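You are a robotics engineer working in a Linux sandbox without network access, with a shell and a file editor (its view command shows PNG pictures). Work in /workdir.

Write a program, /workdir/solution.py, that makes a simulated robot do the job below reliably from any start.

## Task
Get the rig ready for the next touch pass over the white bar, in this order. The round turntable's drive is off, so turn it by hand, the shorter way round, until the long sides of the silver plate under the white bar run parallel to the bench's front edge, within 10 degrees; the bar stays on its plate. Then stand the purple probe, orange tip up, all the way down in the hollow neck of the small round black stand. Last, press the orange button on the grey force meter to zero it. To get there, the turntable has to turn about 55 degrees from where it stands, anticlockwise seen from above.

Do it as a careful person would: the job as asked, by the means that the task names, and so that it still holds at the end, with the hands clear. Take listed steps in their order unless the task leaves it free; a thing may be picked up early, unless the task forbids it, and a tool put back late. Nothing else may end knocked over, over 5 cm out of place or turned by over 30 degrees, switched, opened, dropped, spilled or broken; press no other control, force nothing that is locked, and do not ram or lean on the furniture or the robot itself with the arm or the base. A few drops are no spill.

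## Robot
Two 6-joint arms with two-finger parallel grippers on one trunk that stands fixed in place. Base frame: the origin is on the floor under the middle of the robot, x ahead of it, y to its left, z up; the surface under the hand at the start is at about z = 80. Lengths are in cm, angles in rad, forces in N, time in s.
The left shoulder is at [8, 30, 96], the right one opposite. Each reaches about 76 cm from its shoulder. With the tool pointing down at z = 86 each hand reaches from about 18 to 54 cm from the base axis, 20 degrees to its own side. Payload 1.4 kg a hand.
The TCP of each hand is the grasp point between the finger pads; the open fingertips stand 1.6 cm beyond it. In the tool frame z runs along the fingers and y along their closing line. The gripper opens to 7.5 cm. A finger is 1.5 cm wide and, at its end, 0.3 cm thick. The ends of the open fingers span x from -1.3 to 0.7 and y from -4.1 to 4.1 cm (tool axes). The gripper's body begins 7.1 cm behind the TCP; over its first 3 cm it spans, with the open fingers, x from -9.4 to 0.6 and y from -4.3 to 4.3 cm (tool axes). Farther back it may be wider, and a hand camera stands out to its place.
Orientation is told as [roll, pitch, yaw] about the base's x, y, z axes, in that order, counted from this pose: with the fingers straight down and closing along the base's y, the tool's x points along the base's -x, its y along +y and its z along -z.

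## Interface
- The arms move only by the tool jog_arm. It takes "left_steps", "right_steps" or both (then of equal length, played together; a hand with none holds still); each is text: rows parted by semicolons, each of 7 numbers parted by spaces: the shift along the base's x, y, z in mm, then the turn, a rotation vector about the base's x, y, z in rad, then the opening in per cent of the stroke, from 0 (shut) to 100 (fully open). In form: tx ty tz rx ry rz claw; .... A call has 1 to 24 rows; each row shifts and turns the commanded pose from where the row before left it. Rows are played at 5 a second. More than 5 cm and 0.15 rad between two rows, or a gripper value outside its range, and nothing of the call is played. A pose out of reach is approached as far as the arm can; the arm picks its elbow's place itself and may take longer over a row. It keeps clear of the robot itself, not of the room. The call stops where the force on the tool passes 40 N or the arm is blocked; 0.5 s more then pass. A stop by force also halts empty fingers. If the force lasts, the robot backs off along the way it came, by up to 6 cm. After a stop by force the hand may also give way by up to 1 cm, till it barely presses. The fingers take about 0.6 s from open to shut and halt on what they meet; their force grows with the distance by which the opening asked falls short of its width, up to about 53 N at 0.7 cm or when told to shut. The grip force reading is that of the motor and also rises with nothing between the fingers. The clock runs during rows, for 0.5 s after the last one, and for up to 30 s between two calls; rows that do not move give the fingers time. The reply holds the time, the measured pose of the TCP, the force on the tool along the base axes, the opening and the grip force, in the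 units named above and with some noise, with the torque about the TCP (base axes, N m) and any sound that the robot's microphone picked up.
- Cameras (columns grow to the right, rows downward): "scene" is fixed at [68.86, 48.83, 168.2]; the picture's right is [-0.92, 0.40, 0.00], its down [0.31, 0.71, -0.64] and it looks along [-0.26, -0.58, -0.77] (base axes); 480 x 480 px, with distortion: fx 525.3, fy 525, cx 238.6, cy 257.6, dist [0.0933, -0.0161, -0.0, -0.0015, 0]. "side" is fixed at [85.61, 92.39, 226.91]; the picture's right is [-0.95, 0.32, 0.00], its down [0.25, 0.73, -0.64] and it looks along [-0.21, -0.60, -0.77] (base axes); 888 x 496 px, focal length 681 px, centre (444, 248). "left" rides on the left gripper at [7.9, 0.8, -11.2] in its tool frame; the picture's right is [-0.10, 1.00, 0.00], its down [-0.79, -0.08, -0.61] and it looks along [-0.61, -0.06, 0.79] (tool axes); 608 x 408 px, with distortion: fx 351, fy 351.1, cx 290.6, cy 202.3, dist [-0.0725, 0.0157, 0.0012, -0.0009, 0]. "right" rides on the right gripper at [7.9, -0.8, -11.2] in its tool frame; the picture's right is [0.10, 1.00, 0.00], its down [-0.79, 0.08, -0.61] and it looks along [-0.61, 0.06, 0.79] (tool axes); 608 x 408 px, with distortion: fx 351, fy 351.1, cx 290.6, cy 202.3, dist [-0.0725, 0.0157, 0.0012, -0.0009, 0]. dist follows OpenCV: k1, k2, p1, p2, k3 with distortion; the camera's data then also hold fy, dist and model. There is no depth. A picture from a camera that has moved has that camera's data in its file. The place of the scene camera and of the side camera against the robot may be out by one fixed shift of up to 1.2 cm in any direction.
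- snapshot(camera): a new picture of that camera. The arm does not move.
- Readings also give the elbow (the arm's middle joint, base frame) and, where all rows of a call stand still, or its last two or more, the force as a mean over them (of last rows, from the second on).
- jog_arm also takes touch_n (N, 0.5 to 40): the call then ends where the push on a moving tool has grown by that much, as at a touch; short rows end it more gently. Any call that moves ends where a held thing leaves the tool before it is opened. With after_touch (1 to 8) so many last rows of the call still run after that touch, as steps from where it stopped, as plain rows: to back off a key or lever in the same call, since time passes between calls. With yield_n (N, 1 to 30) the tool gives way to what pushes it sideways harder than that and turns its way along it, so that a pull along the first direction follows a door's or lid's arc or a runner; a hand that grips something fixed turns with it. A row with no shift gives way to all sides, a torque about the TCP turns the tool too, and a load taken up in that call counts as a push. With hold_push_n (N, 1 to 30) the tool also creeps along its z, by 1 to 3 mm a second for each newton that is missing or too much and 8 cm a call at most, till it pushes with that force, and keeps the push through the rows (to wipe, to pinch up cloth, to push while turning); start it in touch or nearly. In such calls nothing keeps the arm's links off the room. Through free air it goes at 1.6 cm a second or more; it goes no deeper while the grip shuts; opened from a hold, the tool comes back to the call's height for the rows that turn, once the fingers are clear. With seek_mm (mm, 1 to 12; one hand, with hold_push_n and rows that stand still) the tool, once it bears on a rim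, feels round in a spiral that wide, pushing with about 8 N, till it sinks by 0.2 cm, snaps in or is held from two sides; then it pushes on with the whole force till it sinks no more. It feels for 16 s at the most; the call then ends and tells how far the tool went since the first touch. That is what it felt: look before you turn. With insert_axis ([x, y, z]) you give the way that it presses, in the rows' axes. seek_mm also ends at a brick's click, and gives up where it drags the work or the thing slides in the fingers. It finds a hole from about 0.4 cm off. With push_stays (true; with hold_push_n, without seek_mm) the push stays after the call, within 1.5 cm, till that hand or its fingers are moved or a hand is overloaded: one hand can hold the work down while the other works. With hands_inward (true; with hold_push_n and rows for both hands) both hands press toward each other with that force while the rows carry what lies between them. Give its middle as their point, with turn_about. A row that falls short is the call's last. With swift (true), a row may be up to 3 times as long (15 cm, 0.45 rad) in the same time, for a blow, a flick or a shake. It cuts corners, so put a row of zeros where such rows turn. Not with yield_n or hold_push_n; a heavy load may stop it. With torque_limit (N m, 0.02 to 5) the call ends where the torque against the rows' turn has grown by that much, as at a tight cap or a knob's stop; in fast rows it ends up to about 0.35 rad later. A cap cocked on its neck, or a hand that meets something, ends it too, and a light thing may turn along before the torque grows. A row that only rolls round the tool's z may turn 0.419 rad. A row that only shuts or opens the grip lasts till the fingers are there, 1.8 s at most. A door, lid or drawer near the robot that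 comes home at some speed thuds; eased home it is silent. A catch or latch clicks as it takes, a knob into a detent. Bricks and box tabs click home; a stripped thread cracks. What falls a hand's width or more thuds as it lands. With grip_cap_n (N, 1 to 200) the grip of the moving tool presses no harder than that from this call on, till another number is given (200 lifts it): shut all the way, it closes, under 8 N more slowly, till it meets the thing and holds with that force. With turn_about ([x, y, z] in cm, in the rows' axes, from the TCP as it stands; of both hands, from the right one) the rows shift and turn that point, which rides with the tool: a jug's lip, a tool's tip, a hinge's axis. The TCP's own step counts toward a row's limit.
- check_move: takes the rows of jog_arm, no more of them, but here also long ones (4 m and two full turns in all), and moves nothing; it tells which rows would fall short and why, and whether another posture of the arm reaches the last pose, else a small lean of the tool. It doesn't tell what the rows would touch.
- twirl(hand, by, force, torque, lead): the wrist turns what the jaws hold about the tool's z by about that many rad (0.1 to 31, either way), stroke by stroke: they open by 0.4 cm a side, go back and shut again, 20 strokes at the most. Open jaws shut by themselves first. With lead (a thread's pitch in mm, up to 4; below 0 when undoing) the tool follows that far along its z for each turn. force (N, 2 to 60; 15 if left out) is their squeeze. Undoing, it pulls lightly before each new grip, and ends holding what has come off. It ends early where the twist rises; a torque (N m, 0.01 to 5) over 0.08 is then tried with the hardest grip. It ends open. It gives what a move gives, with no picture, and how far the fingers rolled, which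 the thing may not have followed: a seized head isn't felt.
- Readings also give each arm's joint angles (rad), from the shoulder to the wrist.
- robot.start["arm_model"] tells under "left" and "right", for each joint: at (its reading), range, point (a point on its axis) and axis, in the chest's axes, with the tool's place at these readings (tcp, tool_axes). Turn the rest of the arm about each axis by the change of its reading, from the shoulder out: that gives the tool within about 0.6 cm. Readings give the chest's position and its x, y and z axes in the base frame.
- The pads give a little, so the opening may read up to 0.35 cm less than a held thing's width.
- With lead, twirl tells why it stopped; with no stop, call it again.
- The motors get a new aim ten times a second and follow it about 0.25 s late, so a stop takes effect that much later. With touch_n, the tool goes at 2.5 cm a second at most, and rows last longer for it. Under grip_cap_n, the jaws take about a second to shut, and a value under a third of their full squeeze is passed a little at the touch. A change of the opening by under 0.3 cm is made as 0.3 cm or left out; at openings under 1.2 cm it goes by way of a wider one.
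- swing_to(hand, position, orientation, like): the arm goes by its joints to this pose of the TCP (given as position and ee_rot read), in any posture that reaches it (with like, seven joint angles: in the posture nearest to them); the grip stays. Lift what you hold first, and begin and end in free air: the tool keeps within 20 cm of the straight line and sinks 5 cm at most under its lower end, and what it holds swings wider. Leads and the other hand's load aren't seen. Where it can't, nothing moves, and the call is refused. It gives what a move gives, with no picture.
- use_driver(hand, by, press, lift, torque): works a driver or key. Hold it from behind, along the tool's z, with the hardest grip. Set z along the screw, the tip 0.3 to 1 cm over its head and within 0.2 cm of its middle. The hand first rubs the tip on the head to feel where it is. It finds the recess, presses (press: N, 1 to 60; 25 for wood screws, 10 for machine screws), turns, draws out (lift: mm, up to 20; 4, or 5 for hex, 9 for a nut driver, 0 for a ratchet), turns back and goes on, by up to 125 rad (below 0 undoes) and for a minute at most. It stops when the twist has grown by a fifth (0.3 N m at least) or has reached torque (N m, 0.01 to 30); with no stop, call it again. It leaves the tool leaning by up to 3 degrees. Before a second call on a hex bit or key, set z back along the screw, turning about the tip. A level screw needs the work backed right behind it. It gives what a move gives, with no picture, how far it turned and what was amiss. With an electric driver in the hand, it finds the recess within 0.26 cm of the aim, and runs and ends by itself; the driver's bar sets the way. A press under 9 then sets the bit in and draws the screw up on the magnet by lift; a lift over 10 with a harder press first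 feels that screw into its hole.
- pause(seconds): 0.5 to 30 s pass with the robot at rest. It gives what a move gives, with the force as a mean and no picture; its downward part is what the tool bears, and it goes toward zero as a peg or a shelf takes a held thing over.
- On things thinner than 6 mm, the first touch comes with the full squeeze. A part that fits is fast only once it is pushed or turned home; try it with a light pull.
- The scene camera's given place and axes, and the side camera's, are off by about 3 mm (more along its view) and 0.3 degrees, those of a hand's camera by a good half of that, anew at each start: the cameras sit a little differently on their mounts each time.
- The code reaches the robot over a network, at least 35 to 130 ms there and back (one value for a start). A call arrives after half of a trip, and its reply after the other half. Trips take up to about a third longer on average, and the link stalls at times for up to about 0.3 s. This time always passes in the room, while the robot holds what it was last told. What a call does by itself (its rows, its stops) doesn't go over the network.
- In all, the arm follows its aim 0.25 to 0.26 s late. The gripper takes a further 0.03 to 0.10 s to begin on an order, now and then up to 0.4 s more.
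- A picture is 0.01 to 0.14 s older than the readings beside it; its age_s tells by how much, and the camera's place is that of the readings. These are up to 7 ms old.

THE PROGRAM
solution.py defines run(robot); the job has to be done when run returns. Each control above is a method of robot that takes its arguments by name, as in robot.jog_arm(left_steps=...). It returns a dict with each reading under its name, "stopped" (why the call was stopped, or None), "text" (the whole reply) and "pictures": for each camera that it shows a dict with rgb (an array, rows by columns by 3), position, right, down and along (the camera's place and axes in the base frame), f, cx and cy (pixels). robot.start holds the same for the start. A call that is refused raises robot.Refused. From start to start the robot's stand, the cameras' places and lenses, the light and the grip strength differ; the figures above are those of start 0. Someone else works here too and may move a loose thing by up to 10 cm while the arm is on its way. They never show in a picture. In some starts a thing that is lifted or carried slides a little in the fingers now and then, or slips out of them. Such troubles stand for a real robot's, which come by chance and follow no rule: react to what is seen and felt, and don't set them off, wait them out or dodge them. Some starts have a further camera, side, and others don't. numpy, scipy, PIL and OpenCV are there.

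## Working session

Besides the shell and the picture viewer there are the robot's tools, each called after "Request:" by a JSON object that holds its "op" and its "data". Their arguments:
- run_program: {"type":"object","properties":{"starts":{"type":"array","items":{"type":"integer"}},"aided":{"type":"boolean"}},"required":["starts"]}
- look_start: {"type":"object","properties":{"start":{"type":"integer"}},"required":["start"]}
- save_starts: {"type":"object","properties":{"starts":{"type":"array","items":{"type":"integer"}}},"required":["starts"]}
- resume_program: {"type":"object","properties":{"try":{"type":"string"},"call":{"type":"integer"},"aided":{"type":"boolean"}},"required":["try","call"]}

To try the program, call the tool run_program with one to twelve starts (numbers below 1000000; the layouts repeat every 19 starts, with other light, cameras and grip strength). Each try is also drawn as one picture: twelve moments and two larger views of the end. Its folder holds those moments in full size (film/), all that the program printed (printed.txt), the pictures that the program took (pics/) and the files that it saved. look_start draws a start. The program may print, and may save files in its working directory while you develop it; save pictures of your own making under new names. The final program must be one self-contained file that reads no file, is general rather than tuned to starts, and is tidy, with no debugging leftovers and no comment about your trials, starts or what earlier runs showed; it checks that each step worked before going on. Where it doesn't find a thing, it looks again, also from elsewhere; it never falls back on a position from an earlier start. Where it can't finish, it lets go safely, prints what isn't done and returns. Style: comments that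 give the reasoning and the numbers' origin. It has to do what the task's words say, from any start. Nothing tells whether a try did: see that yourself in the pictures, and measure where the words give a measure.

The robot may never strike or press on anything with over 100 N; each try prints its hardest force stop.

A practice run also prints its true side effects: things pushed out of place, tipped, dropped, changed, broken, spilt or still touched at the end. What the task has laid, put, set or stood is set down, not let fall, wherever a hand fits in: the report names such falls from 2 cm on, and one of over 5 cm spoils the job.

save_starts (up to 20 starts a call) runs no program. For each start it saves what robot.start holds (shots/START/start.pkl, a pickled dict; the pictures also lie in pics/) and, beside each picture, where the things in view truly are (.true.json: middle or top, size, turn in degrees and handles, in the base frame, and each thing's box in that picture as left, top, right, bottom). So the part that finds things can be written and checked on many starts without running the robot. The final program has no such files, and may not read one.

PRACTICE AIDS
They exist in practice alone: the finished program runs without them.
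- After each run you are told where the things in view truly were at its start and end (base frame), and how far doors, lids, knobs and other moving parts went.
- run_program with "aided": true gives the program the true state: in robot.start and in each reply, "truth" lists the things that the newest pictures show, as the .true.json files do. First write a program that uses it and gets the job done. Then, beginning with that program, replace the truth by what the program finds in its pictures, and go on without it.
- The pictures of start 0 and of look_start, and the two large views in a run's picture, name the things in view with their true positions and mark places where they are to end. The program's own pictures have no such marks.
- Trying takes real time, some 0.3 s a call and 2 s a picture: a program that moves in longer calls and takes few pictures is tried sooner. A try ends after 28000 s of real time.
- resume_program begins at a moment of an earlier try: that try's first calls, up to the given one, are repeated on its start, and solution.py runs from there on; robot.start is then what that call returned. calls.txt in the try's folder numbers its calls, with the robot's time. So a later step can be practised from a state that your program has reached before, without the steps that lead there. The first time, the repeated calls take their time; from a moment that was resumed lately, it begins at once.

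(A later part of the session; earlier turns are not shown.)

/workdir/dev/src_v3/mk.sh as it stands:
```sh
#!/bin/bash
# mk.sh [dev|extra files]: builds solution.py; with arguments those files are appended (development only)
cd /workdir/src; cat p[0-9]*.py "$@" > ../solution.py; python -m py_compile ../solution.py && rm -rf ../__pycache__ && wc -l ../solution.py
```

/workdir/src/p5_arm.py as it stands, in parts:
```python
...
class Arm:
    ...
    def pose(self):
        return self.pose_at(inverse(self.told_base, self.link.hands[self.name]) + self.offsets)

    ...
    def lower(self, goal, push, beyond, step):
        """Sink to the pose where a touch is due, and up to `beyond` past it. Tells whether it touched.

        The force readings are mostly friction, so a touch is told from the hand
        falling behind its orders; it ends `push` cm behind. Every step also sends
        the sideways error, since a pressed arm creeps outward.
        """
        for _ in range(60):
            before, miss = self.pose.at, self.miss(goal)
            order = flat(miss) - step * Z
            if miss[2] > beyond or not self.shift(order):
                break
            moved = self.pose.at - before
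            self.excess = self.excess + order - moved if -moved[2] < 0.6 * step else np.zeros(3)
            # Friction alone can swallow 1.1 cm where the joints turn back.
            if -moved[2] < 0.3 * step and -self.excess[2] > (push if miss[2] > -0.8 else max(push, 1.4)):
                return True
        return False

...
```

Request:
{"op": "run_program", "data": {"starts": [16,17,10], "aided": true}}

```text
start 16: the program ran to its end; ended at 260 s after 200 calls; force stops 0; side effects: probe is still touched; picture: runs/030_start16/film.png
truly, at the start (base frame, cm): turntable middle [75.2, 4.7, 90.9], turned to 35.0 degrees (shut 0.0, open 90.0); touch probe middle [38.6, 15.0, 80.8], turned -90.0 degrees; probe stand well top [45.0, -5.0, 80.8], turned -90.0 degrees; tare button middle [62.5, -26.3, 85.2], slid to -0.0 (shut 0.0, open 0.4); rubber tip middle [32.1, 15.0, 80.8], turned -90.0 degrees; log button middle [58.7, -28.5, 85.2], slid to -0.0 (shut 0.0, open 0.4); plus jog button middle [59.2, 32.3, 85.6], slid to -0.0 (shut 0.0, open 0.4); minus jog button middle [59.2, 36.3, 85.6], slid to -0.0 (shut 0.0, open 0.4); unit dial middle [61.3, -35.3, 85.7], turned to -40.0 degrees (shut -40.0, open 40.0); sweep button middle [59.2, 40.7, 85.6], slid to -0.0 (shut 0.0, open 0.4); clear button middle [62.5, -30.7, 85.2], slid to -0.0 (shut 0.0, open 0.4); meter switch middle [61.3, -21.7, 85.7], turned to 60.0 degrees (shut 0.0, open 60.0); home button middle [59.2, 44.7, 85.6], slid to -0.0 (shut 0.0, open 0.4); stop knob middle [64.3, 29.9, 87.9], slid to 0.0 (shut 0.0, open 0.8); 20 g test weight middle [59.0, -46.3, 81.9], turned -90.0 degrees; probe stand middle [45.0, -5.0, 82.7], turned -90.0 degrees
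truly, at the end (base frame, cm): turntable middle [75.2, 4.7, 90.9], turned to 35.0 degrees (shut 0.0, open 90.0); touch probe middle [42.0, -3.6, 93.5], turned 118.0 degrees; probe stand well top [42.3, -3.0, 80.8], turned -93.0 degrees; tare button middle [62.5, -26.3, 85.2], slid to -0.0 (shut 0.0, open 0.4); rubber tip middle [42.0, -3.9, 100.0], turned 118.0 degrees; probe stand middle [42.3, -3.0, 82.7], turned -93.0 degrees; meter switch middle [61.3, -21.7, 85.7], turned to 60.0 degrees (shut 0.0, open 60.0); 20 g test weight middle [59.0, -46.3, 81.9], turned -90.0 degrees; 50 g test weight middle [59.0, -49.1, 82.2], turned -90.0 degrees; unit dial middle [61.3, -35.3, 85.7], turned to -40.0 degrees (shut -40.0, open 40.0); 100 g test weight middle [59.0, -52.5, 82.6], turned -90.0 degrees; log button middle [58.7, -28.5, 85.2], slid to -0.0 (shut 0.0, open 0.4); weight block middle [59.0, -51.9, 80.8], turned -90.0 degrees; 200 g test weight middle [59.0, -56.5, 83.1], turned -90.0 degrees; clear button middle [62.5, -30.7, 85.2], slid to -0.0 (shut 0.0, open 0.4); white bar middle [76.3, 3.2, 95.0], turned -145.0 degrees
truly, parts that move: turntable turns from 0 (shut) to 90 (open) degrees: 35 at the start, 35 to 35 on the way, 35 at the end; tare button slides from 0 (shut) to 4 (open) mm: -0 at the start, -0 to -0 on the way, -0 at the end; log button slides from 0 (shut) to 4 (open) mm: -0 at the start, -0 to -0 on the way, -0 at the end; plus jog button slides from 0 (shut) to 4 (open) mm: -0 at the start, -0 to -0 on the way, -0 at the end; minus jog button slides from 0 (shut) to 4 (open) mm: -0 at the start, -0 to -0 on the way, -0 at the end; unit dial turns from -40 (shut) to 40 (open) degrees: -40 at the start, -40 to -40 on the way, -40 at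 the end; sweep button slides from 0 (shut) to 4 (open) mm: -0 at the start, -0 to -0 on the way, -0 at the end; clear button slides from 0 (shut) to 4 (open) mm: -0 at the start, -0 to -0 on the way, -0 at the end
left 20/30:ok 20/30:ok 20/30:ok 20/30:ok 20/30:ok 30/30:ok

start 17: the program ran to its end; ended at 228 s after 191 calls; force stops 0; side effects: probe stand was pushed out of place; probe is still touched; picture: runs/030_start17/film.png
truly, at the start (base frame, cm): turntable middle [75.2, 4.7, 90.9], turned to 35.0 degrees (shut 0.0, open 90.0); touch probe middle [38.6, 15.0, 80.8], turned -90.0 degrees; probe stand well top [45.0, -5.0, 80.8], turned -90.0 degrees; tare button middle [62.5, -26.3, 85.2], slid to -0.0 (shut 0.0, open 0.4); rubber tip middle [32.1, 15.0, 80.8], turned -90.0 degrees; log button middle [58.7, -28.5, 85.2], slid to -0.0 (shut 0.0, open 0.4); plus jog button middle [59.2, 32.3, 85.6], slid to -0.0 (shut 0.0, open 0.4); minus jog button middle [59.2, 36.3, 85.6], slid to -0.0 (shut 0.0, open 0.4); unit dial middle [61.3, -35.3, 85.7], turned to -40.0 degrees (shut -40.0, open 40.0); sweep button middle [59.2, 40.7, 85.6], slid to -0.0 (shut 0.0, open 0.4); clear button middle [62.5, -30.7, 85.2], slid to -0.0 (shut 0.0, open 0.4); meter switch middle [61.3, -21.7, 85.7], turned to 60.0 degrees (shut 0.0, open 60.0); stop knob middle [64.3, 29.9, 87.9], slid to 0.0 (shut 0.0, open 0.8); home button middle [59.2, 44.7, 85.6], slid to -0.0 (shut 0.0, open 0.4); 20 g test weight middle [59.0, -46.3, 81.9], turned -90.0 degrees; probe stand middle [45.0, -5.0, 82.7], turned -90.0 degrees
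truly, at the end (base frame, cm): turntable middle [75.2, 4.7, 90.9], turned to 35.0 degrees (shut 0.0, open 90.0); touch probe middle [42.7, -11.5, 94.7], turned -178.0 degrees; probe stand well top [42.6, -11.2, 80.8], turned -89.0 degrees; tare button middle [62.5, -26.3, 85.2], slid to -0.0 (shut 0.0, open 0.4); rubber tip middle [42.7, -11.7, 101.2], turned -178.0 degrees; probe stand middle [42.6, -11.2, 82.7], turned -89.0 degrees; meter switch middle [61.3, -21.7, 85.7], turned to 60.0 degrees (shut 0.0, open 60.0); log button middle [58.7, -28.5, 85.2], slid to -0.0 (shut 0.0, open 0.4); home button middle [59.2, 44.7, 85.6], slid to -0.0 (shut 0.0, open 0.4); sweep button middle [59.2, 40.7, 85.6], slid to -0.0 (shut 0.0, open 0.4); go button middle [59.2, 48.7, 85.6], slid to -0.0 (shut 0.0, open 0.4); clear button middle [62.5, -30.7, 85.2], slid to -0.0 (shut 0.0, open 0.4); minus jog button middle [59.2, 36.3, 85.6], slid to -0.0 (shut 0.0, open 0.4); plus jog button middle [59.2, 32.3, 85.6], slid to -0.0 (shut 0.0, open 0.4); unit dial middle [61.3, -35.3, 85.7], turned to -40.0 degrees (shut -40.0, open 40.0); speed dial middle [63.9, 42.3, 86.1], turned to 40.0 degrees (shut -40.0, open 40.0)
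truly, parts that move: turntable turns from 0 (shut) to 90 (open) degrees: 35 at the start, 35 to 35 on the way, 35 at the end; tare button slides from 0 (shut) to 4 (open) mm: -0 at the start, -0 to -0 on the way, -0 at the end; log button slides from 0 (shut) to 4 (open) mm: -0 at the start, -0 to -0 on the way, -0 at the end; plus jog button slides from 0 (shut) to 4 (open) mm: -0 at the start, -0 to -0 on the way, -0 at the end; minus jog button slides from 0 (shut) to 4 (open) mm: -0 at the start, -0 to -0 on the way, -0 at the end; unit dial turns from -40 (shut) to 40 (open) degrees: -40 at the start, -40 to -40 on the way, -40 at the end; sweep button slides from 0 (shut) to 4 (open) mm: -0 at the start, -0 to -0 on the way, -0 at the end; clear button slides from 0 (shut) to 4 (open) mm: -0 at the start, -0 to -0 on the way, -0 at the end
right 100/30:ok 100/30:ok 100/30:ok 100/30:ok 100/30:ok 100/30:ok

start 10: the program ran to its end; ended at 192 s after 169 calls; force stops 0; side effects: probe is still touched; picture: runs/030_start10/film.png
truly, at the start (base frame, cm): turntable middle [80.2, 4.7, 90.9], turned to 35.0 degrees (shut 0.0, open 90.0); touch probe middle [43.6, 15.0, 80.8], turned -90.0 degrees; probe stand well top [50.0, -5.0, 80.8], turned -90.0 degrees; tare button middle [67.5, -26.3, 85.2], slid to -0.0 (shut 0.0, open 0.4); rubber tip middle [37.1, 15.0, 80.8], turned -90.0 degrees; log button middle [63.7, -28.5, 85.2], slid to -0.0 (shut 0.0, open 0.4); plus jog button middle [64.2, 32.3, 85.6], slid to -0.0 (shut 0.0, open 0.4); minus jog button middle [64.2, 36.3, 85.6], slid to -0.0 (shut 0.0, open 0.4); sweep button middle [64.2, 40.7, 85.6], slid to -0.0 (shut 0.0, open 0.4); unit dial middle [66.3, -35.3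, 85.7], turned to -40.0 degrees (shut -40.0, open 40.0); clear button middle [67.5, -30.7, 85.2], slid to -0.0 (shut 0.0, open 0.4); meter switch middle [66.3, -21.7, 85.7], turned to 60.0 degrees (shut 0.0, open 60.0); probe stand middle [50.0, -5.0, 82.7], turned -90.0 degrees; home button middle [64.2, 44.7, 85.6], slid to -0.0 (shut 0.0, open 0.4); stop knob middle [69.3, 29.9, 87.9], slid to 0.0 (shut 0.0, open 0.8); 20 g test weight middle [64.0, -46.3, 81.9], turned -90.0 degrees
truly, at the end (base frame, cm): turntable middle [80.2, 4.7, 90.9], turned to 35.0 degrees (shut 0.0, open 90.0); touch probe middle [47.6, -0.9, 94.4], turned -23.0 degrees; probe stand well top [47.4, -1.2, 80.8], turned -92.0 degrees; tare button middle [67.5, -26.3, 85.2], slid to -0.0 (shut 0.0, open 0.4); rubber tip middle [47.8, -0.7, 100.9], turned -23.0 degrees; probe stand middle [47.4, -1.2, 82.7], turned -92.0 degrees; meter switch middle [66.3, -21.7, 85.7], turned to 60.0 degrees (shut 0.0, open 60.0); white bar middle [81.3, 3.2, 95.0], turned -145.0 degrees; force plate middle [81.3, 3.2, 93.7], slid to -0.0 (shut 0.0, open 0.0); 20 g test weight middle [64.0, -46.3, 81.9], turned -90.0 degrees; log button middle [63.7, -28.5, 85.2], slid to -0.0 (shut 0.0, open 0.4); 50 g test weight middle [64.0, -49.1, 82.2], turned -90.0 degrees; 100 g test weight middle [64.0, -52.5, 82.6], turned -90.0 degrees; unit dial middle [66.3, -35.3, 85.7], turned to -40.0 degrees (shut -40.0, open 40.0); weight block middle [64.0, -51.9, 80.8], turned -90.0 degrees; 200 g test weight middle [64.0, -56.5, 83.1], turned -90.0 degrees
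truly, parts that move: turntable turns from 0 (shut) to 90 (open) degrees: 35 at the start, 35 to 35 on the way, 35 at the end; tare button slides from 0 (shut) to 4 (open) mm: -0 at the start, -0 to -0 on the way, -0 at the end; log button slides from 0 (shut) to 4 (open) mm: -0 at the start, -0 to -0 on the way, -0 at the end; plus jog button slides from 0 (shut) to 4 (open) mm: -0 at the start, -0 to -0 on the way, -0 at the end; minus jog button slides from 0 (shut) to 4 (open) mm: -0 at the start, -0 to -0 on the way, -0 at the end; sweep button slides from 0 (shut) to 4 (open) mm: -0 at the start, -0 to -0 on the way, -0 at the end; unit dial turns from -40 (shut) to 40 (open) degrees: -40 at the start, -40 to -40 on the way, -40 at the end; clear button slides from 0 (shut) to 4 (open) mm: -0 at the start, -0 to -0 on the way, -0 at the end
left -100/0:FAIL -100/0:ok -100/0:ok -100/0:ok -100/14:ok -100/22:ok
```

```bash
cd /workdir; sed -n '/RESULT/,$p' runs/030_start17/log.txt | sed -n 1,42p | cut -c1-140; echo; sed -n '/find_mouth/,/RESULT/p' runs/030_start10/log.txt | head -16 | cut -c1-140
```

```text
RESULT 100/30:ok
 46 t66 r rise.relax           n2  d[-0.19  0.03  1.15] -> [45.37 -7.12 88.7 ] w1.4 butt [44.8 -5.9 80.8] tilt 2 dir -63 st [44.7, -5.9]
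 47 t68 r run.rise             n7  d[0.   0.   8.35] -> [45.47 -7.3  95.87] w1.4 butt [44.8 -6.2 87.9] tilt 2 dir -27 st [44.7, -6.0]
    find_held_probe 048_right: [-5.29 -0.08  5.75] z[ 0.75  0.   -0.66] x-0.0 [47/61] 0.0s
 49 t70 r approach_stand.travel n6  d[-7.7   0.56  0.65] -> [38.11 -7.17 96.92] w1.4 butt [ 38.68 -10.23  89.42] tilt 30 dir 104 st [44.7, -
    find_held_probe 050_right: [-5.27 -0.05  5.81] z[ 0.74  0.   -0.67] x-0.0 [50/61] 0.0s
    find_stand 050_right: [44.71 -6.09 80.11] z[ 0. -0.  1.] x0.0 [117/167 117/167] 3.0s
    learn r off [ 1.3 -0.8  0.4] -> [44.73 -6.11 80.1 ]
 51 t75 r enter.settle cmd[ 5.52 -6.56 -1.16] est[1.94 0.3  3.44] true[1.75 0.28 3.26] tilt 30
 52 t75 r enter.settle cmd[ 0.15 -0.23 -0.54] est[2.08 0.26 2.88] true[1.99 0.27 2.63] tilt 30
    find_held_probe 053_right: [-5.38 -0.09  5.7 ] z[ 0.75  0.   -0.66] x-0.0 [49/61] 0.0s
    find_mouth 053_right: [44.65 -6.08 79.78] z[-0.  0.  1.] x-0.0 [29/35 10/22] 0.2s
 54 t77 r enter.settle cmd[-2.72 -0.41 -0.34] est[-0.58 -0.5   2.9 ] true[-0.47 -0.22  2.42] tilt 30
 55 t78 r enter.lower  cmd[-0.24  0.5  -0.45] est[-0.8   0.34  1.67] true[-0.5   0.52  1.09] tilt 31
 56 t78 r enter.lower  cmd[-0.04 -0.3  -0.45] est[-0.84  0.05  1.63] true[-0.68  0.35  1.11] tilt 31
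 57 t79 r enter.lower  cmd[-0.01 -0.04 -0.45] est[-0.89 -0.26  1.41] true[-0.68 -0.08  0.88] tilt 31
 58 t80 r enter.lower  cmd[ 0.05  0.25 -0.45] est[-0.83 -0.09  0.77] true[-0.66  0.02  0.18] tilt 31
 59 t81 r enter.lower  cmd[-0.02  0.09 -0.45] est[-0.79 -0.25  0.65] true[-0.59 -0.2   0.09] tilt 30
 60 t82 r enter.lower  cmd[-0.07  0.22 -0.45] est[-0.61 -0.26  0.49] true[-0.53 -0.12 -0.04] tilt 30
 61 t82 r enter.lower  cmd[-0.24  0.21 -0.45] est[-0.49 -0.2  -0.06] true[-0.33  0.15 -0.59] tilt 29
 62 t83 r enter.lower  cmd[-0.36  0.14 -0.45] est[-0.54 -0.23 -0.1 ] true[-0.26  0.03 -0.62] tilt 29
 63 t84 r enter.lower  cmd[-0.31  0.15 -0.45] est[-0.56 -0.27 -0.2 ] true[-0.28 -0.07 -0.65] tilt 28
 64 t85 r enter.lower  cmd[-0.29  0.17 -0.45] est[-0.58 -0.3  -0.27] true[-0.34 -0.16 -0.66] tilt 27
 65 t87 r run.enter    cmd[ 1.3   0.19 -0.19] est[-0.26 -0.17 -0.3 ] true[-0.24 -0.07 -0.77] tilt 28
 66 t90 r run.enter    cmd[-4.51 -0.1  -0.51] est[-0.76  0.23 -2.43] true[-0.18  0.13 -2.69] tilt 3
 67 t91 r run.seat     cmd[-0.09 -0.27 -0.52] est[-0.13  0.39 -3.44] true[-0.   0.  -3.7] tilt 1
    find_held_probe 068_right: [-4.85 -0.07  6.16] z[ 0.71  0.   -0.7 ] x0.0 [42/61 41/61] 0.8s
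    find_neck 068_right: [44.16 -6.74 79.39] z[-0.  0.  1.] x-0.0 [25/29 2/33] 0.1s
 69 t93 r seat.lower   cmd[-0.56 -0.45 -0.71] est[ 0.37  0.26 -3.94] true[-0.2   0.04 -4.3 ] tilt 0
 70 t94 r seat.lower   cmd[-0.37 -0.26 -0.7 ] est[ 0.11  0.25 -4.36] true[-0.1   0.02 -4.7 ] tilt 1
 71 t95 r seat.lower   cmd[-0.11 -0.25 -0.7 ] est[ 0.23  0.09 -4.35] true[ 0.07 -0.12 -4.7 ] tilt 2
 72 t95 r seat.lower   cmd[-0.23 -0.09 -0.7 ] est[ 0.3   0.09 -4.38] true[ 0.06 -0.22 -4.59] tilt 3
RESULT 100/30:ok
 73 t96 r rise.relax           n2  d[-0.2   0.2   1.33] -> [44.97 -8.26 88.64] w1.4 butt [44.2  -6.9  80.91] tilt 3 dir -56 st [44.3, -7.0]
 74 t98 r run.rise             n6  d[0.   0.   8.27] -> [45.09 -8.69 95.5 ] w1.4 butt [44.4 -7.6 87.6] tilt 2 dir -27 st [44.3, -7.1]
    find_held_probe 075_right: [-5.22 -0.07  5.81] z[ 0.74  0.   -0.67] x-0.0 [45/61 45/61] 0.8s
 76 t101 r approach_stand.travel n6  d[-7.82  0.92  0.99] -> [37.51 -8.15 96.97] w1.4 butt [ 38.09 -11.35  89.59] tilt 30 dir 104 st [44.3, 
    find_held_probe 077_right: [-5.25 -0.08  5.81] z[ 0.74  0.   -0.67] x-0.0 [53/61] 0.0s
    find_stand 077_right: [44.34 -7.28 80.08] z[-0. -0.  1.] x-0.0 [126/175 126/175] 3.0s
    learn r off [ 1.5 -0.8  0.4] -> [44.32 -7.33 80.04]
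 78 t106 r enter.settle cmd[ 5.49 -6.55 -1.32] est[2.21 0.03 3.46] true[1.87 0.   3.3 ] tilt 30
 79 t107 r enter.settle cmd[-0.12 -0.09 -0.56] est[ 2.09 -0.05  3.02] true[ 1.96 -0.1   2.79] tilt 31

    find_mouth 025_left: [50.07 -5.43 80.37] z[0. 0. 1.] x0.1 [31/43 30/44] 0.2s
 26 t42 l enter.settle cmd[-0.   -0.18  0.72] est[-0.25  0.1   1.81] true[-0.04  0.2   1.7 ] tilt 1
 27 t42 l enter.settle cmd[-0.09 -0.22  0.68] est[-0.26 -0.21  1.63] true[-0.08 -0.12  1.5 ] tilt 1
 28 t43 l enter.lower  cmd[ 0.01  0.2  -0.45] est[-0.29 -0.17  1.57] true[-0.08 -0.12  1.5 ] tilt 1
 29 t44 l enter.lower  cmd[ 0.04  0.17 -0.45] est[-0.1   0.37  2.31] true[0.13 0.43 2.3 ] tilt 1
 30 t45 l run.enter    cmd[ 0.25 -0.   -0.2 ] est[-0.05  0.34  1.99] true[0.05 0.31 2.  ] tilt 0
 31 t46 l run.enter    cmd[-0.3  0.  -0.8] est[-0.14  0.48  1.57] true[0.05 0.31 1.6 ] tilt 1
RESULT -100/0:FAIL
    find_mouth 039_left: [50.04 -5.4  80.4 ] z[0. 0. 1.] x-0.0 [43/55 42/55] 0.3s
 40 t57 l enter.lower  cmd[-0.29 -0.19 -0.45] est[-0.09 -0.07  1.45] true[ 0.04 -0.19  1.4 ] tilt 1
 41 t58 l enter.lower  cmd[-0.16  0.07 -0.45] est[-0.11 -0.02  1.29] true[ 0.04 -0.19  1.3 ] tilt 1
 42 t59 l enter.lower  cmd[-0.14  0.02 -0.45] est[-0.21  0.09  1.11] true[ 0.21 -0.06  1.2 ] tilt 0
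 43 t60 l enter.lower  cmd[-0.04 -0.09 -0.45] est[-0.31 -0.15  0.35] true[ 0.07 -0.39  0.4 ] tilt 1
 44 t61 l enter.lower  cmd[ 0.06  0.14 -0.45] est[-0.28 -0.    0.22] true[ 0.05 -0.29  0.3 ] tilt 0
 45 t61 l enter.lower  cmd[ 0.03 -0.   -0.45] est[-0.24  0.13 -0.06] true[ 0.02 -0.1   0.  ] tilt 0
 46 t62 l enter.lower  cmd[-0.01 -0.13 -0.45] est[-0.26  0.06 -0.72] true[ 0.02 -0.1  -0.7 ] tilt 0
```

```bash
cd /workdir
python - <<'EOF'
def sub(p,a,b):
    s=open(p).read(); assert s.count(a)==1,(p,a,s.count(a)); open(p,'w').write(s.replace(a,b))
p='src/p5_arm.py'
sub(p,'''            moved = self.pose.at - before
''','''            moved = self.pose.at - before
            moved[2] = min(moved[2], 0)  # a jerk upward comes from a sticking joint, and is no push
''')
EOF
src/mk.sh harness.py
```

```text
1506 ../solution.py
```

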